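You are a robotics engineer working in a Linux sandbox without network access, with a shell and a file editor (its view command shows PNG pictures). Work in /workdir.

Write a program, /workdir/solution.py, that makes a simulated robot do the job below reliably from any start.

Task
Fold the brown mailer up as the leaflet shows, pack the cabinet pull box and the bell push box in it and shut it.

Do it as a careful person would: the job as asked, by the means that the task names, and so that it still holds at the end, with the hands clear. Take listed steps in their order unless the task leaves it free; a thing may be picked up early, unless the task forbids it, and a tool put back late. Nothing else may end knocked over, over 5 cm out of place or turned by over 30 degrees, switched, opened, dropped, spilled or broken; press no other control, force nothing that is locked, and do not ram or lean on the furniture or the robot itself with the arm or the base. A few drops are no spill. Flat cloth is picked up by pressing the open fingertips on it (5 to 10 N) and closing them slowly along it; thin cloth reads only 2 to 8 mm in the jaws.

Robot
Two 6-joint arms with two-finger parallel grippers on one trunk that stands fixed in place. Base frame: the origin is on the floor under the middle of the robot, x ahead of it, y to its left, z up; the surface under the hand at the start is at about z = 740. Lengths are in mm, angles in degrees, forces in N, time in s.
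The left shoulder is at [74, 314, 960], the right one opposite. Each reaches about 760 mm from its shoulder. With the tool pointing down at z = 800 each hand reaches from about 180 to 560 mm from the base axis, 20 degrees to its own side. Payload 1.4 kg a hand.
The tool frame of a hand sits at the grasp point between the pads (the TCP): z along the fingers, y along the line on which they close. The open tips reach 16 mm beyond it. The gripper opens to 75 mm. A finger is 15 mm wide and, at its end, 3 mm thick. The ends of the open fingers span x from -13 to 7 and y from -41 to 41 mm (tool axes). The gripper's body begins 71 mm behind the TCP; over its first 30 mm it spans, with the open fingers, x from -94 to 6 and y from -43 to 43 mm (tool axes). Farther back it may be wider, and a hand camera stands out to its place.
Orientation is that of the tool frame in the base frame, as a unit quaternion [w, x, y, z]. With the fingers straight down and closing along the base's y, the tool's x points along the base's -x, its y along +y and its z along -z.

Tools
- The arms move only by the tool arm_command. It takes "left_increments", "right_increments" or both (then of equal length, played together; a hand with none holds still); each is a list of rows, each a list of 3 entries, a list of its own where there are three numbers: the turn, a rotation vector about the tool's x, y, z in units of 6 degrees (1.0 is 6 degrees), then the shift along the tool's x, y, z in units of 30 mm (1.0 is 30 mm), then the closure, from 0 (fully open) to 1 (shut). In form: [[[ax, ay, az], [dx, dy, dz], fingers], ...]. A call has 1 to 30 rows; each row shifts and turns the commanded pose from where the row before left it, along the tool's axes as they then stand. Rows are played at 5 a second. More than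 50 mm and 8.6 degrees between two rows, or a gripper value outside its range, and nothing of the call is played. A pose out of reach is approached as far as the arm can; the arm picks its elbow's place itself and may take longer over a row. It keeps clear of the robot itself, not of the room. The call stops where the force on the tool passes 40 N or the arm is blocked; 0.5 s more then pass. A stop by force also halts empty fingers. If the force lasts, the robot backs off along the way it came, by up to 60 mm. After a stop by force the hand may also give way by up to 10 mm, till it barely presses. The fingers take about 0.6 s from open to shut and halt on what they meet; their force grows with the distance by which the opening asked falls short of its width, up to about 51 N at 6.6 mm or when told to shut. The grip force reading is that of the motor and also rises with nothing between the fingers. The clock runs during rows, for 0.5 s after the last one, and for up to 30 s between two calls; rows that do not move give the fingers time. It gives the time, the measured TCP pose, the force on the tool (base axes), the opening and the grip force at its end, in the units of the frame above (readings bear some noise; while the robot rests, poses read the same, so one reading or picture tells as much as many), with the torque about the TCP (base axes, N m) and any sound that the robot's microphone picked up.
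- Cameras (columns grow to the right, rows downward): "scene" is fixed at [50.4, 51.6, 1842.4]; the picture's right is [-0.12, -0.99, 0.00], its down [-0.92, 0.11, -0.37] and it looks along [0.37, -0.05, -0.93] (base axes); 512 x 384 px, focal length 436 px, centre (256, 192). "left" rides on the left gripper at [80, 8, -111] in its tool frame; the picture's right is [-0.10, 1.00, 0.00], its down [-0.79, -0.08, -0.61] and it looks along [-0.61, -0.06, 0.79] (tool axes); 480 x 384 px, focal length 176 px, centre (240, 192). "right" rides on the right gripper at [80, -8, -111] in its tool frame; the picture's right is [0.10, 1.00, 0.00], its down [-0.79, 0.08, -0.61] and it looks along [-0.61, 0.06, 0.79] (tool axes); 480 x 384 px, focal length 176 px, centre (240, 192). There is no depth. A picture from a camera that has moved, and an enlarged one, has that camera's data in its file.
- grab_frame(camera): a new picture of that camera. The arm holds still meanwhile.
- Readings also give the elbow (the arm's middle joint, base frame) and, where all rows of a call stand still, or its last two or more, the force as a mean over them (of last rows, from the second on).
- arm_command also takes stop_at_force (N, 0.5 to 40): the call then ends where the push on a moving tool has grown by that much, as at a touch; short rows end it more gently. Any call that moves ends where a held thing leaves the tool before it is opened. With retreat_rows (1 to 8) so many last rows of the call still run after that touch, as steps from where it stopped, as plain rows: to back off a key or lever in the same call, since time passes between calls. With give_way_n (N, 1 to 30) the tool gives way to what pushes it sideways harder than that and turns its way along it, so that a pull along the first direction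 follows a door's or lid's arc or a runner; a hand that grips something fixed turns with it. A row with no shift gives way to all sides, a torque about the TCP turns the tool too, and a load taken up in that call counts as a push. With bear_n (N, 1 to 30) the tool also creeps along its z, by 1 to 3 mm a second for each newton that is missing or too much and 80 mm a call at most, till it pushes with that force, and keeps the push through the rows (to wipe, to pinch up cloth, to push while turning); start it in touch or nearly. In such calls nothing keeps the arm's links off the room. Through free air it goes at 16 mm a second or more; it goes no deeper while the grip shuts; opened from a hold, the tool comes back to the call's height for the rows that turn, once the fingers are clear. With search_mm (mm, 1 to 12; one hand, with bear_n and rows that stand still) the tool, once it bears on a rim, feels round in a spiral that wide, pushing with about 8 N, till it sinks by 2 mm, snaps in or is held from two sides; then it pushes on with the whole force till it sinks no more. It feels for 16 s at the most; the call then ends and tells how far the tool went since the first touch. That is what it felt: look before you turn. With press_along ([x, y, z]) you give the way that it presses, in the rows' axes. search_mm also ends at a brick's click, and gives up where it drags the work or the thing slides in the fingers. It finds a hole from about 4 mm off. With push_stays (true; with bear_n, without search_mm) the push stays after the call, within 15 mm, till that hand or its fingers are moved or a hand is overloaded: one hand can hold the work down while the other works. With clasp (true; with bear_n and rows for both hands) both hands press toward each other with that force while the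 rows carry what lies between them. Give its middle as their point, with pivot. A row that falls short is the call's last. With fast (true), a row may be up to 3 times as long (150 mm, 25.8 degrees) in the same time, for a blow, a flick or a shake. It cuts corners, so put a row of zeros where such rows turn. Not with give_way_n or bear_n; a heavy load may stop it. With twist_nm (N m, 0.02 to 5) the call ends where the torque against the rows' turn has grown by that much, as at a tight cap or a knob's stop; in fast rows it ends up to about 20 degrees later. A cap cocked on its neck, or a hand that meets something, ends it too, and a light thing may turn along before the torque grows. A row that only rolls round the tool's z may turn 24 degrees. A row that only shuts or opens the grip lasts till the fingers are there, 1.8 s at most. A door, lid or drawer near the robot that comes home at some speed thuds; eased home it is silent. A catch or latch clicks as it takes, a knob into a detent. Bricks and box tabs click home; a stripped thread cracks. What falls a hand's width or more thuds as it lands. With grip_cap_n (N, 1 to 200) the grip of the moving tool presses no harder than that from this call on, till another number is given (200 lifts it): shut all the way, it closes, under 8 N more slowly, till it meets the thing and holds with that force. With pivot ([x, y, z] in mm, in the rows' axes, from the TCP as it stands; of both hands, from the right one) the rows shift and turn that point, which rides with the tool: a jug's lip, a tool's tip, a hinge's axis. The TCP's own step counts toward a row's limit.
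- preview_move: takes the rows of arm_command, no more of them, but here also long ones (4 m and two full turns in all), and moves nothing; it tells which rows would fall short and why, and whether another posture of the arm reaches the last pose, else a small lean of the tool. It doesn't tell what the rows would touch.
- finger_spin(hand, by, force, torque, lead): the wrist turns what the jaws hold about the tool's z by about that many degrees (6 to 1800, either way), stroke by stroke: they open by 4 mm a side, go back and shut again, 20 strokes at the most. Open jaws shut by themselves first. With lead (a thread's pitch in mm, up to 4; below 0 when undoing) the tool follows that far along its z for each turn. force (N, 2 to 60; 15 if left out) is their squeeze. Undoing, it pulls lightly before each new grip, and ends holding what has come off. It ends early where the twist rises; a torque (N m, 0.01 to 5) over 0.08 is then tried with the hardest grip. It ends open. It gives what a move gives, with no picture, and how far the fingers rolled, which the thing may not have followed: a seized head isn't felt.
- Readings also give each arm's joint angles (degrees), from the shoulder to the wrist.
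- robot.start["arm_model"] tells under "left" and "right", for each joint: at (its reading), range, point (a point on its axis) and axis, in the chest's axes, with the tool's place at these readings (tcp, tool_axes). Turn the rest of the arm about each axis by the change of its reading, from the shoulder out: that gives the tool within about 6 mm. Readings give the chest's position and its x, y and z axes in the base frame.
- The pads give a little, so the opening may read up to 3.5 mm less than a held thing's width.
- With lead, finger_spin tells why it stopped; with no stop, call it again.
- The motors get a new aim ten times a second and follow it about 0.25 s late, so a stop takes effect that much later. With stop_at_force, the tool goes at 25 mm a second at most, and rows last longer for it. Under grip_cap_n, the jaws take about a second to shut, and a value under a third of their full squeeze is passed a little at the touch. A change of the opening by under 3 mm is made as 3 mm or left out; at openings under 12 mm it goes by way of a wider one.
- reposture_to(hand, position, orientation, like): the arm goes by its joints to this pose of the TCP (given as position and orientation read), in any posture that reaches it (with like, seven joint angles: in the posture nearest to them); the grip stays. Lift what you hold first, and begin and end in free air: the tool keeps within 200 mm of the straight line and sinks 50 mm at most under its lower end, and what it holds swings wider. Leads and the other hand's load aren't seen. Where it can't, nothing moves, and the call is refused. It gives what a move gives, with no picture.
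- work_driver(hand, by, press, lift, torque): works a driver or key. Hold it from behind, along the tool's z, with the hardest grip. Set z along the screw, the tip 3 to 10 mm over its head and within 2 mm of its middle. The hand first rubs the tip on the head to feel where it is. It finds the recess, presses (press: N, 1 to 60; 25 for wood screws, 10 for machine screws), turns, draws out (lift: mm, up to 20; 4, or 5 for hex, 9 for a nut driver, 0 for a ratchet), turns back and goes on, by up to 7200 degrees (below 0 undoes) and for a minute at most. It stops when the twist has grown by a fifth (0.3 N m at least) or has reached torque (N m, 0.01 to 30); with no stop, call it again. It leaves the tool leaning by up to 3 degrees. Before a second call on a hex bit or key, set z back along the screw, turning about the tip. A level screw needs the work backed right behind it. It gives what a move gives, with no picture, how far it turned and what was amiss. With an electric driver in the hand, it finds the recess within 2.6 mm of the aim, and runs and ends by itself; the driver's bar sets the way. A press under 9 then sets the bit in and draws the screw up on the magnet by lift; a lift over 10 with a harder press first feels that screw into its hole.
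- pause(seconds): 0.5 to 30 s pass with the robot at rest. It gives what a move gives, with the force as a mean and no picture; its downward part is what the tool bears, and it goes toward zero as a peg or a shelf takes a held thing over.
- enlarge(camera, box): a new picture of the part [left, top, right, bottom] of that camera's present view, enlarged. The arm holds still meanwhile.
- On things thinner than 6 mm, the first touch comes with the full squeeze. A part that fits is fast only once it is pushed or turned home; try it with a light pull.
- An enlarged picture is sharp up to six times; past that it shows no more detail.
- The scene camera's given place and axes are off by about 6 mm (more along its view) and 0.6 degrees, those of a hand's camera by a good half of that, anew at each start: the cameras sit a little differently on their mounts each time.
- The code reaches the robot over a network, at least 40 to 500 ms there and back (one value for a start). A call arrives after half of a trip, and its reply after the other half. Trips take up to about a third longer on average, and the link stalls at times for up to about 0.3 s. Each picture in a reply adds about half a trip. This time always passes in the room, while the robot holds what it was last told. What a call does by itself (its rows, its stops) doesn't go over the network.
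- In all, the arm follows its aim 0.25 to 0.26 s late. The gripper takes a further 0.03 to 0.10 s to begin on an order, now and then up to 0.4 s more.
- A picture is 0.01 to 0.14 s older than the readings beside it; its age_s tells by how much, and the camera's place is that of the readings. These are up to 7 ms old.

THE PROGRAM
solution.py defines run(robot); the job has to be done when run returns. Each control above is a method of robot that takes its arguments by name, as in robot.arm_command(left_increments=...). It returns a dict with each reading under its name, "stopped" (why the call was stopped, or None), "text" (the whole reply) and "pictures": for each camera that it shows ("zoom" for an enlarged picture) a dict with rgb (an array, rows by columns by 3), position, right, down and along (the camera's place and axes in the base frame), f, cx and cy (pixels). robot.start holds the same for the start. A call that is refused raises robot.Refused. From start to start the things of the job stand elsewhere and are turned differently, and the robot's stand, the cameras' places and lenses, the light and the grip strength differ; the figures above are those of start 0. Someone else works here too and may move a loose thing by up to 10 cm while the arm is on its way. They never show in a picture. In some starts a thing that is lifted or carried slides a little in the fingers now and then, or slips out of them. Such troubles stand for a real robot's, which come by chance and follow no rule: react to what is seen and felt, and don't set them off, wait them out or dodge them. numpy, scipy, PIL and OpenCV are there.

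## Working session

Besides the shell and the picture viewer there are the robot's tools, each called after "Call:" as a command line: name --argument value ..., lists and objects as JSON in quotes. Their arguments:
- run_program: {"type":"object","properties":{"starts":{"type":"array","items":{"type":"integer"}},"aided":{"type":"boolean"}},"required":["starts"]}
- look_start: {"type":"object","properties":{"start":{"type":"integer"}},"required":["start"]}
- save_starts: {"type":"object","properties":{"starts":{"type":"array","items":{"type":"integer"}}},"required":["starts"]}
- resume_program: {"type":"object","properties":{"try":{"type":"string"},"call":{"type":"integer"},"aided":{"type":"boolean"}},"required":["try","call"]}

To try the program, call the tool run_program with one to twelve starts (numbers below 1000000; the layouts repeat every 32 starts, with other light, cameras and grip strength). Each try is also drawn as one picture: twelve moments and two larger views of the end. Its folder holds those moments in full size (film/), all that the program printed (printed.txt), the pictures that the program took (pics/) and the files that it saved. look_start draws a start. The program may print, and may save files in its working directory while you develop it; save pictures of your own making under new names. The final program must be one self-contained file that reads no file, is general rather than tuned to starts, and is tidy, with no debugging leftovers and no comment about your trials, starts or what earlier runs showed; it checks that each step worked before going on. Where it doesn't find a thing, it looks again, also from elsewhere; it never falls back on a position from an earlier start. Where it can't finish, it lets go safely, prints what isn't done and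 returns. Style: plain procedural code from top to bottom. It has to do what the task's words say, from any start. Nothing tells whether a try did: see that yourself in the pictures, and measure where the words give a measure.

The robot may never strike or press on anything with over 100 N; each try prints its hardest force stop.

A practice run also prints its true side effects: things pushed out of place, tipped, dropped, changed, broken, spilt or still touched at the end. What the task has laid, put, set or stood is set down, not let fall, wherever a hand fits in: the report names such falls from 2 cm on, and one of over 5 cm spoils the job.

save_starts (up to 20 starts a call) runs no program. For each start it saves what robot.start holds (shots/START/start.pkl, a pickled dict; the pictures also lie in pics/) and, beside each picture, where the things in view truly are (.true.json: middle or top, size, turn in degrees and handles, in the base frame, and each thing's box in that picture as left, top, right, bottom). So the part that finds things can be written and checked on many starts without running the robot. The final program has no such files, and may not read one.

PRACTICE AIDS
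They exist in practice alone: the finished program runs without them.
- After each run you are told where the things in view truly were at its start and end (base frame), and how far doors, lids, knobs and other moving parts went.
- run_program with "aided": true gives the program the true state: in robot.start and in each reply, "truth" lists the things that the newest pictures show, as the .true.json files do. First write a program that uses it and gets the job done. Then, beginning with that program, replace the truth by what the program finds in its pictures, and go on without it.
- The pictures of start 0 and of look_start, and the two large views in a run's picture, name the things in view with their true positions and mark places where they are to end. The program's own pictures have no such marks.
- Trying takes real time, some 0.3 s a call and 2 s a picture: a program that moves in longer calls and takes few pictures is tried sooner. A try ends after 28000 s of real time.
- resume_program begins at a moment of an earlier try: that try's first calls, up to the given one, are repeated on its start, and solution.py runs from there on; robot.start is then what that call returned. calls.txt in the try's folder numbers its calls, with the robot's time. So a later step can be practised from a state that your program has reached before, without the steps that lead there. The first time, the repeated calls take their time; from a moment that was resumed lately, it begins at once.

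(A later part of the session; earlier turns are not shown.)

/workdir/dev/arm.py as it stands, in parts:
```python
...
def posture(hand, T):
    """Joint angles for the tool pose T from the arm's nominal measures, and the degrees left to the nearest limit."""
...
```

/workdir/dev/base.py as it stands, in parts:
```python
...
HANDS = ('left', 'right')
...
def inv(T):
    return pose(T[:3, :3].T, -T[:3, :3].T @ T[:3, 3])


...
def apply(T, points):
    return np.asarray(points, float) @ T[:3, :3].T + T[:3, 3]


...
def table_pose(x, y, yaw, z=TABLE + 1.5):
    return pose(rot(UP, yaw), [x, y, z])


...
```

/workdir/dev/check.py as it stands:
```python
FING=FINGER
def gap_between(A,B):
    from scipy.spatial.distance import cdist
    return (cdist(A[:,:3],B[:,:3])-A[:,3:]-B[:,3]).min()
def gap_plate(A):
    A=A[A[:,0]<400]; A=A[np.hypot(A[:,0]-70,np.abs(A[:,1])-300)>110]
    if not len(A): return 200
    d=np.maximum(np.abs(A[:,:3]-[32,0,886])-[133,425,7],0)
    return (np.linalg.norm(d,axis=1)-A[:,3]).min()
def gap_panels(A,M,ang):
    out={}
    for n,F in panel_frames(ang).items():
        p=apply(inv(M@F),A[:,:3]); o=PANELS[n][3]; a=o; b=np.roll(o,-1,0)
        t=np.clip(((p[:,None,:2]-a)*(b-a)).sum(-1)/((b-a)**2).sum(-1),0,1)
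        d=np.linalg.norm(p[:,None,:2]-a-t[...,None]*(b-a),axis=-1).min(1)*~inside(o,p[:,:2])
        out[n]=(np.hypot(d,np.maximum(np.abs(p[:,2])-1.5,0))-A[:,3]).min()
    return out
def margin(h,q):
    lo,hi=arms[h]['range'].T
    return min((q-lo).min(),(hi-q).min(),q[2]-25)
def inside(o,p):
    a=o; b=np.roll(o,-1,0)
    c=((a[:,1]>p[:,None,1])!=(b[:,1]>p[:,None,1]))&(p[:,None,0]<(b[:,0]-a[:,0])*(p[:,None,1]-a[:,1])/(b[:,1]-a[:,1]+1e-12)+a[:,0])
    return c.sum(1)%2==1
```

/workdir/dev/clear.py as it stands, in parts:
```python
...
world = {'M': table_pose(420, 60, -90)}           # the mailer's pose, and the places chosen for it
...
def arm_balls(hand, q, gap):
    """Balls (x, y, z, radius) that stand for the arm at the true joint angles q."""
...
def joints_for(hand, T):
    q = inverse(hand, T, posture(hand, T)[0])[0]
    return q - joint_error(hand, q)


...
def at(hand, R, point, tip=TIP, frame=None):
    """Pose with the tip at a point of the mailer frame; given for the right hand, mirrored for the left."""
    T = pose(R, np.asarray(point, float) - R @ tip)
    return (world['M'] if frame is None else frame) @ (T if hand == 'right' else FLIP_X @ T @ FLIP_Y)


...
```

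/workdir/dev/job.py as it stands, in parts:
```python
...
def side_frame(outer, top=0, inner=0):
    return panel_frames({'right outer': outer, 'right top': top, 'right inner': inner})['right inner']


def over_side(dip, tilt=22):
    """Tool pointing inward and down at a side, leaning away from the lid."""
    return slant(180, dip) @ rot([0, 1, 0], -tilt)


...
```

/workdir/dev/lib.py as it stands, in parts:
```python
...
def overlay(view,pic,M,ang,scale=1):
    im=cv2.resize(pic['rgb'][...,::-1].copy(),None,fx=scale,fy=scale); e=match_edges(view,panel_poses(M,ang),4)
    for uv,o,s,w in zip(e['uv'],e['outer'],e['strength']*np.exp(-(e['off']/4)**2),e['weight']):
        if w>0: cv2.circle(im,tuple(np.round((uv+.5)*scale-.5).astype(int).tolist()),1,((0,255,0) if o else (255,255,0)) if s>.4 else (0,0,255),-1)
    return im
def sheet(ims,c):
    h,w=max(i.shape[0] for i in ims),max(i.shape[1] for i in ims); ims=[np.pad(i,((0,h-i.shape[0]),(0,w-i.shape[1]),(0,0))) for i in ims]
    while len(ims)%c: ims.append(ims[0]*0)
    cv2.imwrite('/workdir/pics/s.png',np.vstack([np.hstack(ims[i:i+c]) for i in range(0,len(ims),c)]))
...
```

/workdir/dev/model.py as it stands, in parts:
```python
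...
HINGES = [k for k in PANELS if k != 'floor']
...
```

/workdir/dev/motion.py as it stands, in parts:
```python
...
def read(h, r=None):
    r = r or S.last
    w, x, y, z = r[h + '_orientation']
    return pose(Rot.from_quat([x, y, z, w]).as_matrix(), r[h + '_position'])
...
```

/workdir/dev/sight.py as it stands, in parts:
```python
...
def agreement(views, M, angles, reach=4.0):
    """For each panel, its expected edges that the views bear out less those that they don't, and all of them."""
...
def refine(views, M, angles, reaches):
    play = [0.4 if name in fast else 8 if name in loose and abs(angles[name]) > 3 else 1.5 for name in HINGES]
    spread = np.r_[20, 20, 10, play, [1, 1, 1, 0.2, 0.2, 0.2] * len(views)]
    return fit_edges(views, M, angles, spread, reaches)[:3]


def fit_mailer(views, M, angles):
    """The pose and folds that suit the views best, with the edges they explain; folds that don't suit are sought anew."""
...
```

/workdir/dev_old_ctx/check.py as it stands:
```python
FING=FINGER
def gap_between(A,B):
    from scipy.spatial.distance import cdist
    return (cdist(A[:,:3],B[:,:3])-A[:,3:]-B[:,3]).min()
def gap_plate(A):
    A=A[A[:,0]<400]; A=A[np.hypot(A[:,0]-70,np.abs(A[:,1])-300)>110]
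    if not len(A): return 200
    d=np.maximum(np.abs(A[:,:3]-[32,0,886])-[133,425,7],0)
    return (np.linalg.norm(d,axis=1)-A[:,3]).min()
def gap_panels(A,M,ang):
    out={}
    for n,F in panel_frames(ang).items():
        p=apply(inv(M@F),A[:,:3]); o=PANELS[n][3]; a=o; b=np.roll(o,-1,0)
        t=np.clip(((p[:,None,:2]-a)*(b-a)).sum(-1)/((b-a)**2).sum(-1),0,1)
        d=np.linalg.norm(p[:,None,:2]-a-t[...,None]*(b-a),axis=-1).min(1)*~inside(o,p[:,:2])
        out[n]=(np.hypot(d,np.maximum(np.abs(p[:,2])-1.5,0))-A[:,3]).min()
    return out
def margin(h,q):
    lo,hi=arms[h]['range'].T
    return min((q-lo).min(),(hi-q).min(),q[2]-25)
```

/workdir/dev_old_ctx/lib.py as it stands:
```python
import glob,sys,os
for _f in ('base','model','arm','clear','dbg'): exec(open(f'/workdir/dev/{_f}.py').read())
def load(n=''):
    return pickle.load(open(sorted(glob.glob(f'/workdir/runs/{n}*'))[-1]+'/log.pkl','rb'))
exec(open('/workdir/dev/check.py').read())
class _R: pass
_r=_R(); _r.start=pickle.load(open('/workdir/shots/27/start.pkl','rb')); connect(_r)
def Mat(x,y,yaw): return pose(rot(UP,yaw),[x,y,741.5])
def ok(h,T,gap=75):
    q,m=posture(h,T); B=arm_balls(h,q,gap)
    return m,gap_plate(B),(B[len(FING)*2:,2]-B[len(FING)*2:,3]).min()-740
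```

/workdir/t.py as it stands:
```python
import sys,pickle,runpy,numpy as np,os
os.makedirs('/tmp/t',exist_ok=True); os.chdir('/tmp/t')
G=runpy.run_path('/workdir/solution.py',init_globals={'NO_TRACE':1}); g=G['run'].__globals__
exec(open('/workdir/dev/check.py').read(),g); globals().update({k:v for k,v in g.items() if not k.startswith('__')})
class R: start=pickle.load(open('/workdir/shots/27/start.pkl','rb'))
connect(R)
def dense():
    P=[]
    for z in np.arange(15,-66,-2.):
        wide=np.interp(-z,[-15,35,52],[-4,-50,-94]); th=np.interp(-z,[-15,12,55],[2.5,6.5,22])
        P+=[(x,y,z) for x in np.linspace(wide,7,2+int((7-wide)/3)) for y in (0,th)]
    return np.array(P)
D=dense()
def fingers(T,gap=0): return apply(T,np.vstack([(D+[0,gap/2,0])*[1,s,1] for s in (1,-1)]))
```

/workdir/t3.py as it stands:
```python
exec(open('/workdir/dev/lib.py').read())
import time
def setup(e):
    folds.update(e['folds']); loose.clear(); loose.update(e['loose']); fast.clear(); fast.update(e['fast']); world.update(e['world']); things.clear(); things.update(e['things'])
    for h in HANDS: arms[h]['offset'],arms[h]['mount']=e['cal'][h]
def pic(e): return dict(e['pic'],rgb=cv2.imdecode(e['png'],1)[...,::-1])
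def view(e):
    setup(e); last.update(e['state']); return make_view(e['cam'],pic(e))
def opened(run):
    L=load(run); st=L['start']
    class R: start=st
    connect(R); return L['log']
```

```bash
cd /workdir; cat > /tmp/c1.py <<'E'
exec(open('/workdir/t.py').read())
hand='right'
def place(outer, top, inner, reach, dip, clear, y, tilt):
    tip, R = apply(side_frame(outer, top, inner), [172 + reach, y, -3]), over_side(dip,tilt)
    inside = apply(inv(side_frame(outer)), tip)[2]
    gap = min(75, (inside + clear) / np.cos(np.radians(outer - dip)))
    upper = np.array([1.5, np.sign(R[2, 1] - R[0, 1]) * gap / 2, 15])
    return at(hand, R, tip, upper), gap
ways=[(37,2,2,46,33,30),(62, 4, 3, 44, 33, 40), (80, 5, 4, 40, 33, 40),(90, 14, 9, 38, 33, 26), (90, 42, 8, 38, 34, 10), (90, 72, 8, 38, 40, 5),(89, 97, 14, 40, 58, 4), (88, 98, 38, 44, 72, 4), (87, 97, 56, 46, 82, 3), (87, 95, 68, 44, 90, 3)]
for M in (table_pose(430,10,-90),table_pose(430,55,-106.5)):
  world['M']=M
  ang={k:0. for k in HINGES}; ang.update(back=89,front=87,lid=0); ang.update({f'{s} {w} ear':95 for s in HANDS for w in('front','back')})
  for y,tilt in ((-22,22),(0,22),(0,30),(10,22),(10,30),(20,30),(25,22),(25,36)):
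    out=[]
    for w in ways:
        T,gap=place(*w,y,tilt); q,m=posture(hand,T); A=arm_balls(hand,joints_for(hand,T),gap)
        A=np.vstack([A,np.c_[fingers(T,gap),np.zeros(len(fingers(T,gap)))]])
        gp=gap_panels(A,M,ang); k=min(('lid','right wing','back','flap','front'),key=gp.get)
        out.append(f'{gp[k]:.0f}{k.split()[-1][0]}/{m:.0f}/{gap_plate(A):.0f}')
    print(y,tilt,' '.join(out))
E
python3 /tmp/c1.py
```

```text
-22 22 101w/33/96 74w/36/94 50w/40/94 31w/40/94 22w/41/95 21w/43/96 21w/50/95 21w/57/96 19f/62/96 18f/67/96
0 22 86w/33/118 54w/36/116 35w/39/116 17w/42/116 2w/45/117 0w/49/118 0w/55/117 0l/62/117 0l/68/118 0l/66/118
0 30 87w/36/108 57w/38/105 46w/38/105 30w/38/105 17w/39/106 14w/41/109 14w/47/108 13w/53/110 13w/59/111 14l/64/111
10 22 80w/33/128 45w/36/126 28w/39/126 11w/42/126 0w/45/127 0w/51/128 -1w/58/127 -1w/65/127 -10f/70/128 -10f/65/128
10 30 81w/36/118 48w/41/115 38w/40/115 23w/40/115 10w/41/116 4w/43/119 4w/49/118 3w/56/119 3w/61/120 4l/66/120
20 30 75w/36/128 39w/41/125 28w/43/125 16w/43/125 2w/44/126 0w/46/129 0w/52/128 0l/58/129 0l/64/130 0l/68/130
25 22 72w/33/143 32w/36/141 16w/39/141 2w/42/141 0w/45/141 -5w/51/143 -11w/62/142 -11w/69/142 -25f/68/143 -26f/60/143
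25 36 73w/40/128 35w/38/123 28w/38/123 20w/39/124 8w/40/126 0w/42/129 0w/47/129 0w/53/131 0w/58/133 0l/63/133
-22 22 101w/14/27 74w/18/31 50w/22/40 31w/26/49 22w/29/56 21w/33/62 21w/46/66 21w/58/70 19f/61/73 18f/57/75
0 22 86w/19/47 54w/22/52 35w/26/61 17w/30/70 2w/33/77 0w/37/83 0w/49/86 0l/62/91 0l/63/94 0l/56/96
0 30 87w/13/32 57w/17/48 46w/21/56 30w/25/65 17w/29/69 14w/33/78 14w/45/83 13w/56/87 13w/61/89 14w/61/90
10 22 80w/21/56 45w/24/62 28w/28/71 11w/32/79 0w/35/86 0w/39/92 -1w/51/96 -1w/63/100 -1w/64/103 -1l/56/105
10 30 80w/15/40 48w/19/57 38w/23/66 23w/27/74 10w/30/76 4w/35/86 4w/46/92 3w/58/96 3w/63/98 4l/63/99
20 30 75w/17/48 39w/21/66 28w/25/75 16w/29/82 2w/32/85 0w/36/94 0w/48/101 0l/59/105 0l/64/107 0l/63/108
25 22 72w/25/70 32w/28/76 16w/31/85 2w/35/93 0w/38/100 -5w/42/106 -11w/54/110 -11w/66/114 -11l/66/117 -11w/53/119
25 36 73w/14/32 35w/18/56 28w/23/65 20w/27/69 8w/27/71 0w/34/80 0w/45/106 0w/56/110 0w/62/112 0l/58/112
```

```bash
cd /workdir; for r in runs/056_start1 runs/058_* runs/059_*; do if grep -q "pack the cabinet" $r/trace.txt; then echo "== $r"; sed -n '/pack the cabinet/,$p' $r/trace.txt | grep -E "cabi true|down l|\. home|^\[shut|^\[make|^look" | cut -c1-170 | sed -E 's/(front|back)=[0-9.]+ ?//g' | head -14; fi; done
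```

```text
== runs/056_start1
    cabi true [389. 517. 750.] 1.0 0 in box [-503.  -37.    8.] err [0. 3. 0.] -1
    . down l tip=5,28,26 err=1,-4,7 F=-2,2,5 g=44 424,20,743,-88,1 LW=-4
    cabi true [466.   9. 753.] -89.0 0 in box [ 6. 33. 12.] err [ 2. -3.  0.] -1
look #115 0.80 434,12,-89 LBE=161 LFE=160 LI=85 LO=90 LT=91 LW=-3 RBE=169 RFE=130 RI=66 RO=90 RT=85  ## TRUE 425,17,741,-88,0 d=1 LFE:90 RI:91 RFE:90
    cabi true [466.   9. 753.] -89.0 0 in box [ 3. 32. 12.] err [ 2. -3.  0.] -1
[shut the lid @649 t=1359 cpu=90]
look #119 0.80 432,9,-89 LBE=164 LFE=155 LI=85 LO=90 LT=91 LW=11 RBE=170 RFE=88 RI=92 RO=90 RT=84  ## TRUE 423,17,741,-87,0 d=3 LFE:90
[shut the lid @682 t=1418 cpu=93]
look #122 0.79 445,4,-91 LBE=151 LFE=89 LI=83 LO=91 LT=93 LW=172 RBE=89 RFE=160 RI=92 RO=96 RT=46  ## TRUE 435,14,742,-90,0 d=6 RT:88
look #123 0.74 443,5,-91 flap=42 LBE=158 LFE=89 LI=82 LO=91 LT=93 LW=173 RBE=85 RFE=159 RI=92 RO=96 RT=46 RW=100  ## TRUE 435,12,742,-90,0 d=2 RT:88
look #124 0.73 448,-4,-88 flap=41 LBE=143 LFE=142 LI=78 LO=91 LT=96 LW=104 lid=29 RBE=84 RFE=173 RI=41 RO=95 RT=72 RW=101  ## TRUE 441,1,741,-87,0 d=0 RT
[shut the lid @755 t=1568 cpu=105]
    . home r tip=11,-61,68 err=6,1,6 F=-4,-2,16 g=75 441,0,741,-86,0 flap=95 LW=103 lid=84 RW=100
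look #127 0.87 449,-8,-87 flap=87 LBE=144 LFE=152 LI=87 LO=96 LT=100 LW=123 lid=82 RBE=86 RFE=85 RI=100 RO=97 RT=87 RW=101  ## TRUE 441,0,741,-86,0 d=3 L
== runs/058_start69
    cabi true [385. 516. 750.] -2.0 0 in box [-507.  -38.    8.] err [-5.  4.  0.] 2
    cabi true [385. 516. 750.] -2.0 0 in box [-507.  -38.    8.] err [-3.  1.  0.] 2
    . down l tip=8,30,25 err=4,-2,6 F=-0,1,8 g=44 413,3,745,-91,2 
    cabi true [456.   1. 753.] -92.0 0 in box [ 8. 34. 12.] err [2. 4. 0.] 0
look #117 0.82 422,5,-90 
[make room for the flap @694 t=1340 cpu=48]
    cabi true [482.   5. 753.] -92.0 0 in box [-0. 60. 12.] err [-24.   0.   0.] 0
look #121 0.80 448,8,-90 
[make room for the flap @711 t=1371 cpu=49]
    cabi true [510.   9. 753.] -90.0 0 in box [-0. 62. 12.] err [-52.  -4.   0.] -2
look #125 0.82 476,11,-88 
[make room for the flap @728 t=1403 cpu=51]
    cabi true [533.  12. 753.] -90.0 0 in box [ 2. 57. 12.] err [-75.  -7.   0.] -2
look #129 0.81 499,15,-88 
== runs/058_start70
    cabi true [383. 517. 750.] 1.0 0 in box [-512.  -31.    8.] err [-4.  5.  0.] -1
    cabi true [383. 517. 750.] 1.0 0 in box [-512.  -31.    8.] err [-2.  4.  0.] -1
    . down l tip=8,29,27 err=4,-3,8 F=-2,4,8 g=45 413,14,745,-87,2 RI=99 RT=80
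    cabi true [454.  -3. 753.] -87.0 0 in box [ 9. 33. 12.] err [4. 1. 0.] -2
look #113 0.80 421,-0,-88 LW=-3
[make room for the flap @690 t=1330 cpu=48]
    cabi true [481.   1. 753.] -86.0 0 in box [ 0. 60. 12.] err [-23.  -3.   0.] -3
look #117 0.76 447,3,-87 flap=3
[make room for the flap @705 t=1359 cpu=50]
    cabi true [498.   6. 753.] -85.0 0 in box [-1. 51. 12.] err [-40.  -8.   0.] -4
look #121 0.76 464,7,-86 
[make room for the flap @722 t=1391 cpu=50]
    cabi true [516.   8. 753.] -85.0 0 in box [ 2. 52. 12.] err [-58. -10.   0.] -4
look #125 0.76 482,9,-86 
== runs/058_start73
    cabi true [383. 518. 750.] -1.0 0 in box [-517.  -37.    8.] err [-4.  6.  0.] 1
    cabi true [383. 518. 750.] -1.0 0 in box [-517.  -37.    8.] err [-4.  4.  0.] 1
    . down l tip=6,30,27 err=2,-2,8 F=-3,2,7 g=44 424,-4,743,-90,1 RI=99 RT=80
    cabi true [454.  -5. 753.] -91.0 0 in box [ 6. 33. 12.] err [-0.  2.  0.] 1
look #116 0.82 422,-2,-90 LW=-3
[make room for the flap @720 t=1431 cpu=51]
    cabi true [493.  -2. 753.] -82.0 0 in box [-1. 71. 12.] err [-39.  -1.   0.] -8
look #120 0.79 458,-6,-81 LW=-3
[make room for the flap @737 t=1463 cpu=54]
    cabi true [551.  16. 753.] -78.0 0 in box [-8. 95. 12.] err [-97. -19.   0.] -12
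look #124 0.77 521,10,-76 LW=-3  ## TRUE 523,5,741,-77,0 d=4 
[make room for the flap @754 t=1498 cpu=57]
    cabi true [569.  22. 753.] -76.0 0 in box [-0. 50. 12.] err [-115.  -25.    0.] -14
look #128 0.73 537,15,-74 LW=-3
== runs/058_start76
    cabi true [380. 517. 750.] 0.0 0 in box [-506.  -69.    8.] err [-3.  6.  0.] 1
    cabi true [380. 517. 750.] 0.0 0 in box [-506.  -69.    8.] err [-3.  4.  0.] 1
look #127 0.73 430,10,-92 
    cabi true [385. 519. 750.] -2.0 0 in box [-507.  -62.    8.] err [-2.  6.  0.] 1
    cabi true [385. 519. 750.] -2.0 0 in box [-507.  -62.    8.] err [-2.  3.  0.] 1
    . down l tip=6,30,27 err=2,-2,8 F=-0,1,6 g=44 428,2,742,-92,0 
    cabi true [463.   3. 753.] -92.0 0 in box [ 6. 33. 12.] err [4. 3. 0.] 0
look #132 0.80 431,6,-92 
[make room for the flap @817 t=1438 cpu=73]
    cabi true [488.   5. 753.] -93.0 0 in box [-1. 57. 12.] err [-21.   1.   0.] 1
look #136 0.76 456,8,-93 
[make room for the flap @834 t=1465 cpu=74]
    cabi true [517.   6. 753.] -93.0 0 in box [-1. 61. 12.] err [-50.  -0.   0.] 1
look #140 0.76 485,10,-92 
== runs/058_start81
    cabi true [379. 519. 750.] 1.0 0 in box [-514.  -64.    8.] err [1. 3. 0.] 0
    cabi true [379. 519. 750.] 1.0 0 in box [-514.  -64.    8.] err [2. 2. 0.] 0
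    . down l tip=6,31,27 err=2,-1,9 F=-1,2,4 g=44 420,9,742,-91,0 RI=98 RT=82
    cabi true [457.  -6. 753.] -91.0 0 in box [ 8. 36. 12.] err [1. 2. 0.] -1
look #107 0.82 424,-1,-94 LW=-3
[make room for the flap @658 t=1206 cpu=45]
    cabi true [488.  -1. 753.] -87.0 0 in box [-4. 64. 12.] err [-30.  -3.   0.] -5
look #111 0.79 455,1,-89 LW=-3
[make room for the flap @673 t=1232 cpu=48]
    cabi true [513.   4. 753.] -84.0 0 in box [-2. 58. 12.] err [-55.  -8.   0.] -8
look #115 0.78 480,4,-87 LW=-3
[make room for the flap @690 t=1262 cpu=49]
    cabi true [539.  10. 753.] -81.0 0 in box [-3. 59. 12.] err [-81. -14.   0.] -11
look #119 0.80 505,8,-84 LW=-3
== runs/058_start83
    cabi true [380. 522. 750.] -180.0 0 in box [-514.  -49.    8.] err [-5.  3.  0.] 0
    cabi true [380. 522. 750.] -180.0 0 in box [-514.  -49.    8.] err [-5.  2.  0.] 1
look #108 0.78 424,9,-90 
    cabi true [452. 459. 750.] -179.0 0 in box [-450.   26.    8.] err [-6.  4.  0.] -1
    cabi true [452. 459. 750.] -179.0 0 in box [-450.   26.    8.] err [-2. -0.  0.] -1
    . down l tip=3,30,27 err=-1,-2,8 F=-0,0,6 g=44 425,2,742,-90,0 RI=99 RT=81
    cabi true [456.   7. 753.] 89.0 0 in box [ 2. 32. 12.] err [1. 4. 0.] 2
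look #113 0.85 423,5,-90 
[make room for the flap @699 t=1218 cpu=52]
    cabi true [483.  10. 753.] 89.0 0 in box [-5. 60. 12.] err [-26.   1.   0.] 2
look #117 0.85 451,9,-91 
[make room for the flap @716 t=1245 cpu=53]
    cabi true [511.  12. 753.] 87.0 0 in box [-4. 60. 12.] err [-54.  -1.   0.] 4
look #121 0.84 478,11,-92 flap=3
== runs/058_start91
    cabi true [388. 522. 750.] 180.0 0 in box [-515.  -28.    8.] err [-7.  4.  0.] 1
    cabi true [388. 522. 750.] 180.0 0 in box [-515.  -28.    8.] err [-5.  1.  0.] 1
    . down l tip=7,29,25 err=3,-3,6 F=-1,1,8 g=44 430,3,743,-88,1 RI=98 RT=81
    cabi true [470.   4. 753.] 92.0 0 in box [ 5. 34. 12.] err [3. 6. 0.] 2
look #103 0.83 438,4,-88 
[make room for the flap @666 t=1144 cpu=53]
    cabi true [498.   8. 753.] 93.0 0 in box [-1. 60. 12.] err [-25.   2.   0.] 1
look #107 0.82 466,8,-87 
[make room for the flap @683 t=1171 cpu=55]
    cabi true [525.  12. 753.] 92.0 0 in box [-1. 59. 12.] err [-52.  -2.   0.] 2
look #111 0.81 494,11,-87 
[make room for the flap @700 t=1198 cpu=56]
    cabi true [556.  12. 753.] 90.0 0 in box [ 2. 62. 12.] err [-83.  -2.   0.] 4
look #115 0.82 524,12,-90 
== runs/058_start94
    cabi true [383. 537. 750.] 0.0 0 in box [-532.  -73.    8.] err [-0.  4.  0.] 0
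    cabi true [383. 537. 750.] 0.0 0 in box [-532.  -73.    8.] err [-0.  2.  0.] 0
    . down l tip=6,29,25 err=2,-3,6 F=0,-1,7 g=44 424,1,741,-93,0 LI=99 LT=80
    cabi true [462.  -8. 753.] -94.0 0 in box [ 9. 32. 12.] err [3. 2. 0.] 0
look #115 0.80 430,2,-93 
[make room for the flap @710 t=1287 cpu=52]
    cabi true [489.  -7. 753.] -92.0 0 in box [ 5. 60. 12.] err [-24.   1.   0.] -2
look #119 0.79 457,2,-91 
[make room for the flap @727 t=1315 cpu=54]
    cabi true [518.  -4. 753.] -90.0 0 in box [ 5. 61. 12.] err [-53.  -2.   0.] -4
look #123 0.76 486,4,-89 
[make room for the flap @744 t=1344 cpu=56]
    cabi true [545.   0. 753.] -88.0 0 in box [ 5. 59. 12.] err [-80.  -6.   0.] -6
look #127 0.74 512,7,-87 
== runs/058_start95
    cabi true [385. 520. 750.] 0.0 0 in box [-514.  -46.    8.] err [-5.  4.  0.] 1
    cabi true [385. 520. 750.] 0.0 0 in box [-514.  -46.    8.] err [-4.  1.  0.] 0
    . down l tip=3,30,25 err=-1,-2,7 F=-1,0,9 g=44 418,7,741,-89,0 RI=98 RT=81
    cabi true [459.  -1. 753.] -90.0 0 in box [ 6. 33. 12.] err [2. 4. 0.] -1
look #106 0.80 425,3,-90 
[make room for the flap @633 t=1130 cpu=53]
    cabi true [507.  16. 753.] -84.0 0 in box [-12.  82.  12.] err [-46. -13.   0.] -7
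look #110 0.77 474,17,-83 LW=-3
[make room for the flap @650 t=1157 cpu=55]
    cabi true [561.  33. 753.] -79.0 0 in box [-6. 89. 12.] err [-100.  -30.    0.] -12
look #114 0.77 532,31,-78 LW=-3
[make room for the flap @667 t=1186 cpu=59]
    cabi true [583.  43. 753.] -75.0 0 in box [-1. 52. 12.] err [-122.  -40.    0.] -16
look #118 0.77 554,39,-74 
== runs/059_start112
    cabi true [376. 513. 750.] -178.0 0 in box [-504.  -57.    8.] err [-1.  7.  0.] -3
    cabi true [376. 513. 750.] -178.0 0 in box [-504.  -57.    8.] err [-1.  6.  0.] -2
    . down l tip=7,29,26 err=3,-3,8 F=0,-1,7 g=44 430,21,745,-88,2 
    cabi true [466.  -1. 753.] 92.0 0 in box [10. 35. 12.] err [ 0. -1.  0.] -2
look #104 0.78 433,5,-90 LW=-3
[make room for the flap @637 t=1236 cpu=42]
    cabi true [469.  -1. 753.] 92.0 0 in box [ 5. 36. 12.] err [-6. -0.  0.] -2
look #108 0.80 433,5,-90 
[shut the lid @667 t=1291 cpu=43]
look #111 0.72 441,10,-92 LW=-3
look #113 0.81 447,0,-90 LW=173  ## TRUE 445,16,742,-89,0 d=4 
look #115 0.82 446,-1,-90 flap=47 LW=173 RW=100
look #117 0.80 452,-16,-87 flap=46 LW=103 lid=28 RW=97
[shut the lid @752 t=1449 cpu=47]
== runs/059_start115
    cabi true [383. 520. 750.] 180.0 0 in box [-509.  -45.    8.] err [-5.  4.  0.] 0
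    cabi true [383. 520. 750.] 180.0 0 in box [-509.  -45.    8.] err [-5.  2.  0.] 0
    . down l tip=6,29,28 err=2,-3,9 F=-1,1,6 g=44 428,6,742,-90,0 RI=99 RT=80
    cabi true [459.   6. 753.] 90.0 0 in box [ 5. 33. 12.] err [0. 6. 0.] 2
look #165 0.84 425,10,-90 
[make room for the flap @984 t=1811 cpu=88]
    cabi true [461.   7. 753.] 90.0 0 in box [ 3. 36. 12.] err [-0.  3.  0.] 1
look #169 0.81 424,10,-90 
[shut the lid @1013 t=1860 cpu=89]
look #172 0.75 436,13,-91 
look #174 0.82 442,5,-90 LW=173
look #176 0.79 441,2,-89 flap=46 LW=172 RW=100
look #178 0.80 447,-14,-86 flap=44 LW=104 lid=28 RW=103
[shut the lid @1095 t=2012 cpu=92]
== runs/059_start125
    cabi true [377. 518. 750.] -2.0 0 in box [-508.  -48.    8.] err [2. 5. 0.] 3
    cabi true [377. 518. 750.] -2.0 0 in box [-508.  -48.    8.] err [-0.  3.  0.] 3
    . down l tip=6,30,25 err=2,-2,6 F=0,1,5 g=44 427,-5,742,-92,0 
    cabi true [459.   4. 753.] -91.0 0 in box [ 6. 36. 12.] err [1. 4. 0.] 2
look #109 0.83 425,6,-91 LW=-3
[make room for the flap @650 t=1231 cpu=43]
    cabi true [461.   3. 753.] -92.0 0 in box [ 3. 36. 12.] err [-4.  7.  0.] 3
look #113 0.81 425,5,-91 LW=-3
[shut the lid @679 t=1284 cpu=44]
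look #116 0.71 438,12,-91 LW=-4
look #118 0.80 441,5,-89 LW=171
look #120 0.80 438,3,-89 flap=46 LW=172 RW=100
look #122 0.76 447,-13,-86 flap=45 LW=103 lid=28 RW=101
[shut the lid @765 t=1442 cpu=47]
== runs/059_start98
    cabi true [382. 517. 750.] 179.0 0 in box [-510.  -55.    8.] err [-1.  4.  0.] 1
    cabi true [382. 517. 750.] 179.0 0 in box [-510.  -55.    8.] err [-0.  2.  0.] 1
    . down l tip=4,30,25 err=0,-2,6 F=-0,0,9 g=44 424,2,742,-91,0 
    cabi true [466.   1. 753.] 89.0 0 in box [ 5. 33. 12.] err [2. 6. 0.] 2
look #103 0.79 431,4,-90 LW=-3 RW=37
[make room for the flap @644 t=1178 cpu=51]
    cabi true [466.   0. 753.] 89.0 0 in box [ 4. 35. 12.] err [-7.  4.  0.] 1
look #107 0.80 432,3,-90 LW=-3 RW=37
[make room for the flap @673 t=1227 cpu=52]
    cabi true [467.  -2. 753.] 90.0 0 in box [ 5. 35. 12.] err [-6.  2.  0.] 0
look #111 0.79 431,0,-90 LW=-3 RW=37
[shut the lid @702 t=1277 cpu=53]
look #114 0.68 442,8,-92 RW=36
look #116 0.79 440,4,-91 LW=30 RW=37
== runs/059_start99
    cabi true [385. 518. 750.] 179.0 0 in box [-514.  -45.    8.] err [-6.  4.  0.] -1
    cabi true [385. 518. 750.] 179.0 0 in box [-514.  -45.    8.] err [-5.  3.  0.] 1
    . down l tip=5,29,26 err=1,-3,7 F=-1,1,7 g=44 428,-3,742,-91,0 
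    cabi true [457.   0. 753.] 88.0 0 in box [ 4. 29. 12.] err [2. 6. 0.] 3
look #94 0.84 426,2,-90 
[make room for the flap @581 t=1078 cpu=37]
    cabi true [460.   0. 753.] 90.0 0 in box [ 2. 34. 12.] err [-6.  6.  0.] 2
look #98 0.85 426,1,-90 
[shut the lid @611 t=1131 cpu=38]
look #101 0.78 441,11,-92 
look #103 0.83 444,4,-90 LW=173
look #105 0.78 449,8,-90 flap=45 LW=105 RW=103
[shut the lid @697 t=1268 cpu=41]
look #108 0.82 449,-6,-88 flap=44 LW=172 RW=103
```

```bash
cd /workdir; cat dev/lib.py; for r in 059_start112 059_start115 059_start125 059_start98 059_start99 058_start91 058_start70; do echo "== $r"; grep -A3 -E "\. home" runs/$r/trace.txt | cut -c1-200; done
```

```text
import glob,sys,os
NO_TRACE=1
for _f in ('base','model','arm','clear','sight','dbg'): exec(open(f'/workdir/dev/{_f}.py').read())
def load(n=''):
    return pickle.load(open(sorted(glob.glob(f'/workdir/runs/{n}*'))[-1]+'/log.pkl','rb'))
exec(open('/workdir/dev/check.py').read())
class _R: pass
_r=_R(); _r.start=pickle.load(open('/workdir/shots/27/start.pkl','rb')); connect(_r)
def Mat(x,y,yaw): return pose(rot(UP,yaw),[x,y,741.5])
def ok(h,T,gap=75):
    q,m=posture(h,T); B=arm_balls(h,q,gap)
    return m,gap_plate(B),(B[len(FING)*2:,2]-B[len(FING)*2:,3]).min()-740

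def replay(e):
    last.update(e['state']); return make_view(e['cam'],e['pic'])
def overlay(view,pic,M,ang,scale=1):
    im=cv2.resize(pic['rgb'][...,::-1].copy(),None,fx=scale,fy=scale); e=match_edges(view,panel_poses(M,ang),4)
    for uv,o,s,w in zip(e['uv'],e['outer'],e['strength']*np.exp(-(e['off']/4)**2),e['weight']):
        if w>0: cv2.circle(im,tuple(np.round((uv+.5)*scale-.5).astype(int).tolist()),1,((0,255,0) if o else (255,255,0)) if s>.4 else (0,0,255),-1)
    return im
def sheet(ims,c):
    h,w=max(i.shape[0] for i in ims),max(i.shape[1] for i in ims); ims=[np.pad(i,((0,h-i.shape[0]),(0,w-i.shape[1]),(0,0))) for i in ims]
    while len(ims)%c: ims.append(ims[0]*0)
    cv2.imwrite('/workdir/pics/s.png',np.vstack([np.hstack(ims[i:i+c]) for i in range(0,len(ims),c)]))
def shot(s):
    import json
    st=pickle.load(open(f'/workdir/shots/{s}/start.pkl','rb')); T={}
    for f in glob.glob(f'/workdir/shots/{s}/pics/*.true.json'):
        for t in json.load(open(f))['things']: T[t['name']]=t
    return st,T
== 059_start112
    . home r tip=9,-63,64 err=4,-0,3 F=-2,-0,16 g=75 455,-1,741,-83,0 flap=96 LW=103 lid=84 RW=101
look #120 0.75 456,-15,-85 flap=90 LW=103 lid=92 RW=98  ## TRUE 455,-1,741,-83,0 d=3 lid:83 flap:96
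DONE
== 059_start115
    . home r tip=6,-62,64 err=1,-0,2 F=-2,-1,15 g=75 450,-16,741,-86,0 flap=95 LW=103 lid=84 RI=99 RT=81 RW=104
look #181 0.88 448,-12,-86 flap=89 LW=104 lid=84 RW=106  ## TRUE 450,-16,741,-86,0 d=2 flap:95
[shut the lid @1133 t=2075 cpu=93]
    . home r tip=8,-68,54 err=3,-6,-7 F=-0,0,15 g=75 450,-16,741,-86,0 LW=103 lid=91 RI=99 RT=81 RW=102
look #184 0.90 448,-12,-86 flap=101 LW=105 lid=91 RW=116  ## TRUE 450,-16,741,-86,0 d=3 RW:102 flap:88
DONE
== 059_start125
    . home r tip=10,-67,54 err=5,-5,-7 F=-1,0,11 g=75 451,-26,741,-87,0 LW=103 lid=91 RW=100
look #125 0.89 447,-12,-85 flap=90 LW=104 lid=92 RW=101
DONE
== 059_start98
    . home r tip=11,-69,56 err=6,-7,-6 F=-2,-0,14 g=75 441,-18,741,-85,0 LW=103 lid=91 RW=102
look #128 0.88 448,-14,-84 flap=90 LW=105 lid=92 RW=103
DONE
== 059_start99
    . home r tip=9,-65,54 err=4,-3,-7 F=-0,0,12 g=75 455,-29,741,-84,0 LW=103 lid=91 RW=103
look #115 0.89 454,-22,-82 flap=90 LW=105 lid=92 RW=104
DONE
== 058_start91
    . home r tip=12,-66,55 err=7,-3,-6 F=0,1,14 g=74 446,-23,741,-86,0 LW=103 lid=91 RI=98 RT=82 RW=102
look #136 0.89 451,-20,-85 flap=90 LW=105 lid=92 RW=104
DONE
== 058_start70
    . home r tip=10,-66,55 err=5,-4,-6 F=1,1,12 g=75 449,-1,741,-86,0 LW=103 lid=91 RI=98 RT=81 RW=99
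look #137 0.90 457,-11,-87 flap=101 LW=104 lid=92 RW=100
DONE
```

```bash
cd /workdir; cat > /tmp/c2.py <<'E'
exec(open('/workdir/t3.py').read())
for run,n in (('059_start112',120),('059_start115',181),('059_start115',184),('059_start125',125),('059_start99',115),('058_start70',137)):
    L=opened(run); V=[view(e) for e in L[n:n+2]]; M0=world['M']
    for lid,flap in ((91,89),(84,95),(77,100)):
        met,share,M,A=fit_mailer(V,M0,folds|dict(lid=lid,flap=flap))
        print(run,n,lid,'->',round(met),round(share,2),round(A['lid'],1),round(A['flap']),M[:2,3].round())
    if run.endswith('112'): sheet([pic(e)['rgb'][...,::-1] for e in L[n:n+2]],2)
E
python3 /tmp/c2.py
```

```text
059_start112 120 91 -> 414 0.75 92.7 89 [456. -15.]
059_start112 120 84 -> 433 0.76 90.1 94 [455. -15.]
059_start112 120 77 -> 440 0.76 89.7 97 [455. -15.]
059_start115 181 91 -> 450 0.88 84.7 88 [448. -12.]
059_start115 181 84 -> 461 0.9 84.2 93 [448. -12.]
059_start115 181 77 -> 463 0.9 84.2 96 [448. -12.]
059_start115 184 91 -> 498 0.9 91.2 101 [448. -12.]
059_start115 184 84 -> 486 0.89 91.9 95 [448. -12.]
059_start115 184 77 -> 497 0.9 91.3 100 [448. -12.]
059_start125 125 91 -> 485 0.89 91.9 89 [447. -12.]
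059_start125 125 84 -> 485 0.9 91.7 95 [447. -12.]
059_start125 125 77 -> 498 0.88 90.3 98 [447. -12.]
059_start99 115 91 -> 485 0.89 92.5 89 [454. -22.]
059_start99 115 84 -> 485 0.89 92.5 95 [454. -22.]
059_start99 115 77 -> 490 0.88 90.1 98 [454. -22.]
058_start70 137 91 -> 494 0.9 91.6 101 [457. -11.]
058_start70 137 84 -> 495 0.9 91.6 95 [456. -11.]
058_start70 137 77 -> 522 0.9 91.5 104 [457. -11.]
```

View /workdir/pics/s.png

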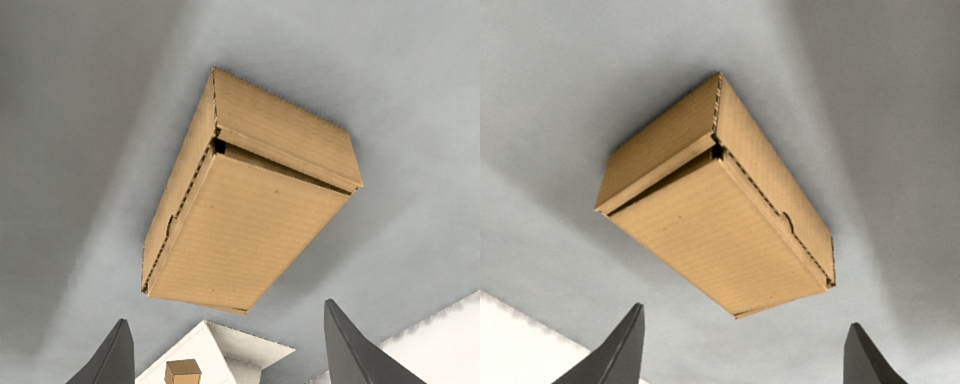

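```bash
cd /workdir; cat > /tmp/c2.py <<'E'
exec(open('/workdir/t3.py').read())
ims=[]
for run,n in (('059_start112',120),('059_start115',181),('056_start1',127),('059_start115',184),('059_start125',125),('059_start99',115),('058_start70',137),('059_start98',128),('058_start91',136)):
    L=opened(run)
    if 'loose' not in L[n]: continue
    V=[view(e) for e in L[n:n+2]]; M0=world['M']
    met,share,M,A=fit_mailer(V,M0,folds); out=[]
    for lid,flap in ((91,89),(87,92),(83,96),(79,99)):
        M2,A2,fitted=refine(V,M,A|dict(lid=lid,flap=flap),(5,4,3)); m,e=agreement(fitted,M2,A2,3).sum(1)
        out.append(f'{lid}->{A2["lid"]:.1f} {m:.0f} {m/e:.2f} |')
        if run.endswith('112') and lid in (91,83): ims+= [overlay(fitted[k],pic(L[n+k]),M2,A2,2)[100:700,150:800] for k in (0,1)]
    print(run,n,*out)
sheet(ims,2)
E
python3 /tmp/c2.py
```

```text
059_start112 120 91->90.9 395 0.72 | 87->89.9 420 0.73 | 83->83.2 380 0.73 | 79->83.1 381 0.74 |
059_start115 181 91->91.7 395 0.74 | 87->83.6 433 0.88 | 83->83.5 449 0.87 | 79->83.5 459 0.87 |Traceback (most recent call last):
  File "/tmp/c2.py", line 5, in <module>
    if 'loose' not in L[n]: continue
                      ~^^^
IndexError: list index out of range
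```

View /workdir/pics/s.png

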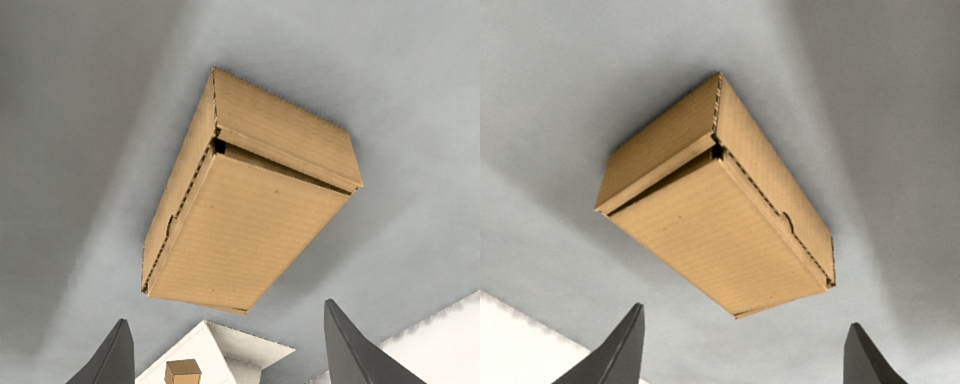

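```bash
cd /workdir; sed -i "s/('056_start1',127),//" /tmp/c2.py; python3 /tmp/c2.py
```

```text
059_start112 120 91->90.9 395 0.72 | 87->89.9 420 0.73 | 83->83.2 380 0.73 | 79->83.1 381 0.74 |
059_start115 181 91->91.7 395 0.74 | 87->83.6 433 0.88 | 83->83.5 449 0.87 | 79->83.5 459 0.87 |
059_start115 184 91->90.4 465 0.87 | 87->90.5 477 0.87 | 83->83.9 366 0.70 | 79->83.7 364 0.70 |
059_start125 125 91->90.9 455 0.87 | 87->90.5 465 0.87 | 83->84.1 355 0.72 | 79->83.8 362 0.71 |
059_start99 115 91->90.5 458 0.85 | 87->90.0 462 0.85 | 83->83.8 352 0.70 | 79->83.5 353 0.70 |
058_start70 137 91->90.9 463 0.87 | 87->90.7 461 0.87 | 83->83.8 364 0.71 | 79->83.5 364 0.70 |
059_start98 128 91->90.8 458 0.85 | 87->90.6 458 0.86 | 83->84.1 356 0.69 | 79->83.9 353 0.69 |
058_start91 136 91->91.0 469 0.87 | 87->90.7 467 0.87 | 83->84.2 366 0.71 | 79->83.9 364 0.71 |
```

View /workdir/pics/s.png

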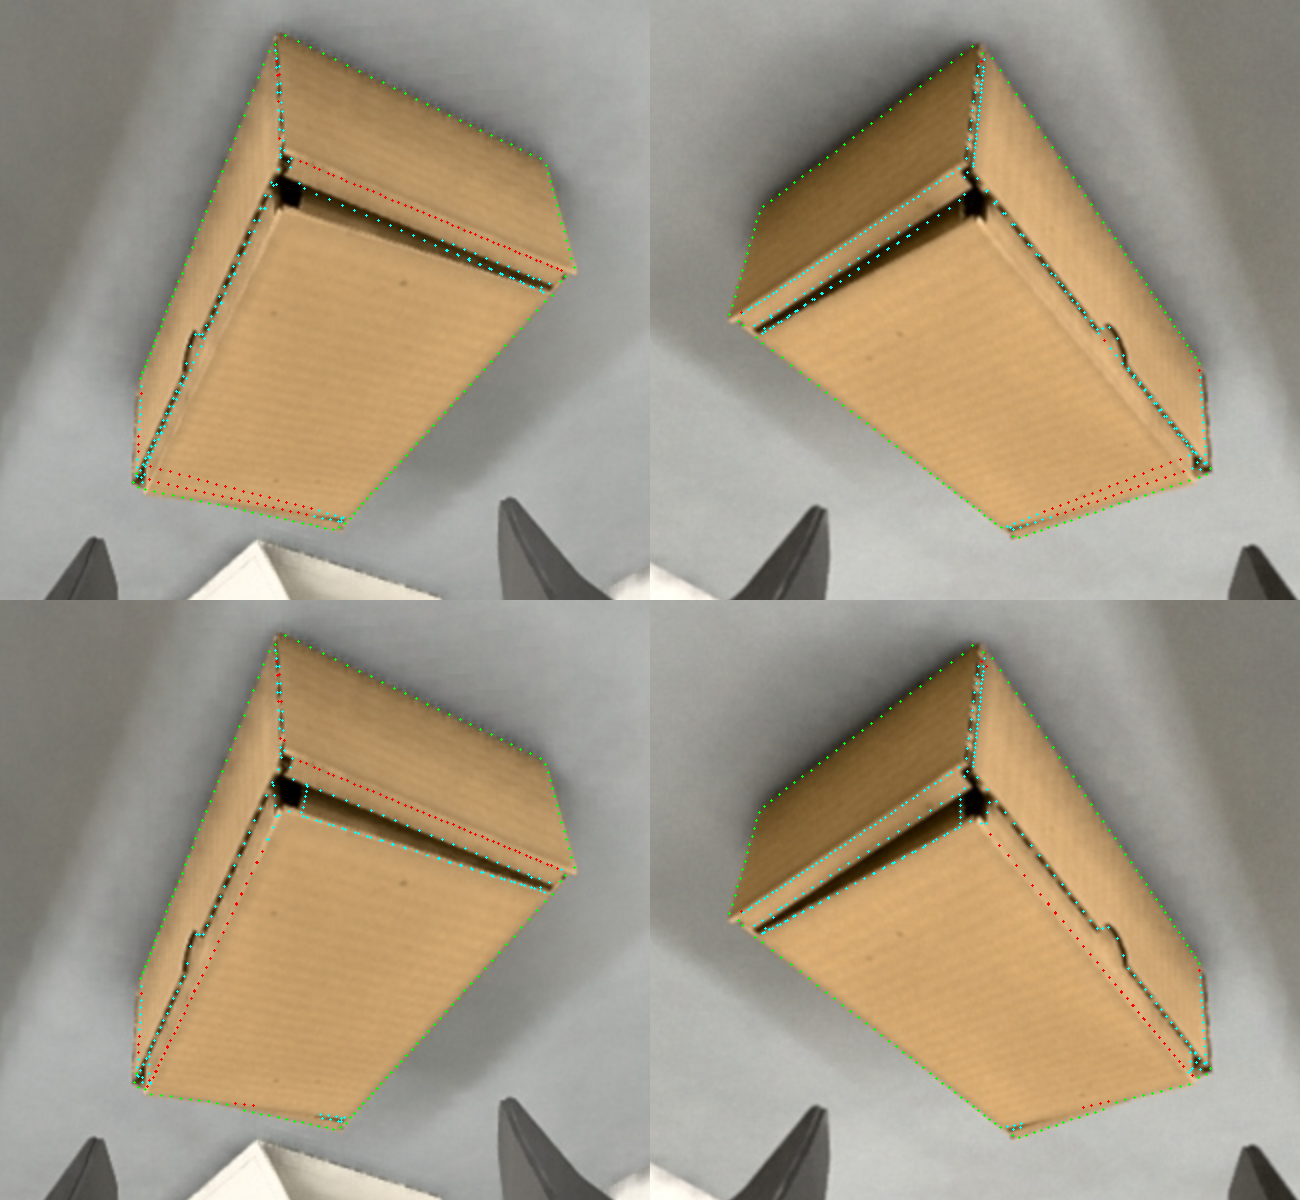

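```bash
cd /workdir; cat > /tmp/c1.py <<'E'
exec(open('/workdir/t.py').read())
hand='right'
def place(outer, top, inner, reach, dip, clear, y, tilt):
    tip, R = apply(side_frame(outer, top, inner), [172 + reach, y, -3]), over_side(dip,tilt)
    inside = apply(inv(side_frame(outer)), tip)[2]
    gap = min(75, (inside + clear) / np.cos(np.radians(outer - dip)))
    upper = np.array([1.5, np.sign(R[2, 1] - R[0, 1]) * gap / 2, 15])
    return at(hand, R, tip, upper), gap
ways=[(37,2,2,46,33,30),(80, 5, 4, 40, 33, 40),(90, 14, 9, 38, 33, 26), (90, 42, 8, 38, 34, 10), (90, 72, 8, 38, 40, 5),(89, 97, 14, 40, 58, 4), (88, 98, 38, 44, 72, 4), (87, 97, 56, 46, 82, 3), (87, 95, 68, 44, 90, 3)]
print(over_side(90).round(2))
for M in (table_pose(430,10,-90),table_pose(430,55,-106.5)):
  world['M']=M
  ang={k:0. for k in HINGES}; ang.update(back=89,front=87,lid=0); ang.update({f'{s} {w} ear':95 for s in HANDS for w in('front','back')})
  ang.update({'right outer':90,'right top':90,'right inner':90})
  for y,tilt in ((-22,22),(-18,22),(0,30),(3,32),(6,34),(10,36)):
    out=[]
    for w in ways+[13,24]:
        T,gap=place(*w,y,tilt) if type(w) is tuple else (at(hand,over_side(90,tilt),[95,y,w]),12)
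        q,m=posture(hand,T); A=arm_balls(hand,joints_for(hand,T),gap); B=A[A[:,3]>0]
        A=np.vstack([A,np.c_[fingers(T,gap),np.zeros(len(fingers(T,gap)))]])
        gp=gap_panels(A,M,ang); k=min(('lid','right wing','back','flap','front'),key=gp.get)
        out.append(f'{gp[k]:.0f}{k.split()[-1][0]}/{m:.0f}/{gap_plate(A):.0f}'+(f'/top{gap_panels(B,M,ang)["right top"]:.0f}/z{fingers(T,gap)[:,2].min()-743:.0f}' if type(w) is int else ''))
    print(y,tilt,' '.join(out))
E
python3 /tmp/c1.py
```

```text
[[-0.  -1.  -0. ]
 [-0.9  0.   0.4]
 [-0.4  0.  -0.9]]
-22 22 101w/33/96 50w/40/94 31w/40/94 22w/41/95 21w/43/96 21w/50/95 21w/57/96 19f/62/96 18f/67/96 13f/66/99/top25/z9 17f/66/97/top36/z20
-18 22 98w/33/100 47w/39/98 29w/42/98 18w/42/99 17w/44/100 17w/51/99 17w/57/100 17w/63/100 17l/68/100 17f/67/103/top25/z9 17l/67/101/top36/z20
0 30 87w/36/108 46w/38/105 30w/38/105 17w/39/106 14w/41/109 14w/47/108 13w/53/110 13w/59/111 14l/64/111 13l/62/115/top20/z9 14l/63/111/top31/z20
3 32 85w/37/110 46w/36/105 31w/37/106 19w/38/107 15w/40/111 15w/46/110 14w/52/111 14w/57/113 14l/62/113 14l/61/118/top19/z9 14l/61/114/top30/z20
6 34 83w/37/111 45w/35/106 32w/36/107 20w/37/109 15w/39/112 15w/45/112 15w/51/114 15w/56/115 15l/61/115 15l/59/120/top17/z8 15l/60/116/top28/z19
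10 36 81w/36/114 43w/34/108 32w/35/109 20w/36/111 15w/38/115 15w/44/115 15w/50/117 15w/55/119 15l/60/119 15l/58/124/top16/z8 15l/59/120/top26/z19
-22 22 101w/14/27 50w/22/40 31w/26/49 22w/29/56 21w/33/62 21w/46/66 21w/58/70 19f/61/73 18f/57/75 13f/60/77/top25/z9 17f/58/74/top36/z20
-18 22 98w/15/30 47w/22/44 29w/26/53 18w/30/60 17w/34/66 17w/46/69 17w/59/74 17w/61/77 17l/57/79 17f/60/81/top25/z9 17l/58/78/top36/z20
0 30 87w/13/32 46w/21/56 30w/25/65 17w/29/69 14w/33/78 14w/45/83 13w/56/87 13w/61/89 14w/61/90 13w/62/94/top20/z9 14w/62/89/top31/z20
3 32 85w/12/28 46w/20/59 31w/25/64 19w/28/65 15w/32/75 15w/44/86 14w/55/89 14w/62/92 14l/60/92 14w/61/97/top19/z9 14w/61/92/top30/z20
6 34 83w/12/24 45w/20/57 32w/24/60 20w/27/62 15w/32/71 15w/43/89 15w/55/92 15w/62/95 15w/59/95 15l/59/100/top17/z8 15l/59/95/top28/z19
10 36 81w/10/20 43w/20/54 32w/24/58 20w/26/60 15w/32/69 15w/43/93 15w/54/97 15w/61/99 15l/57/99 15w/57/104/top16/z8 15w/57/98/top26/z19
```

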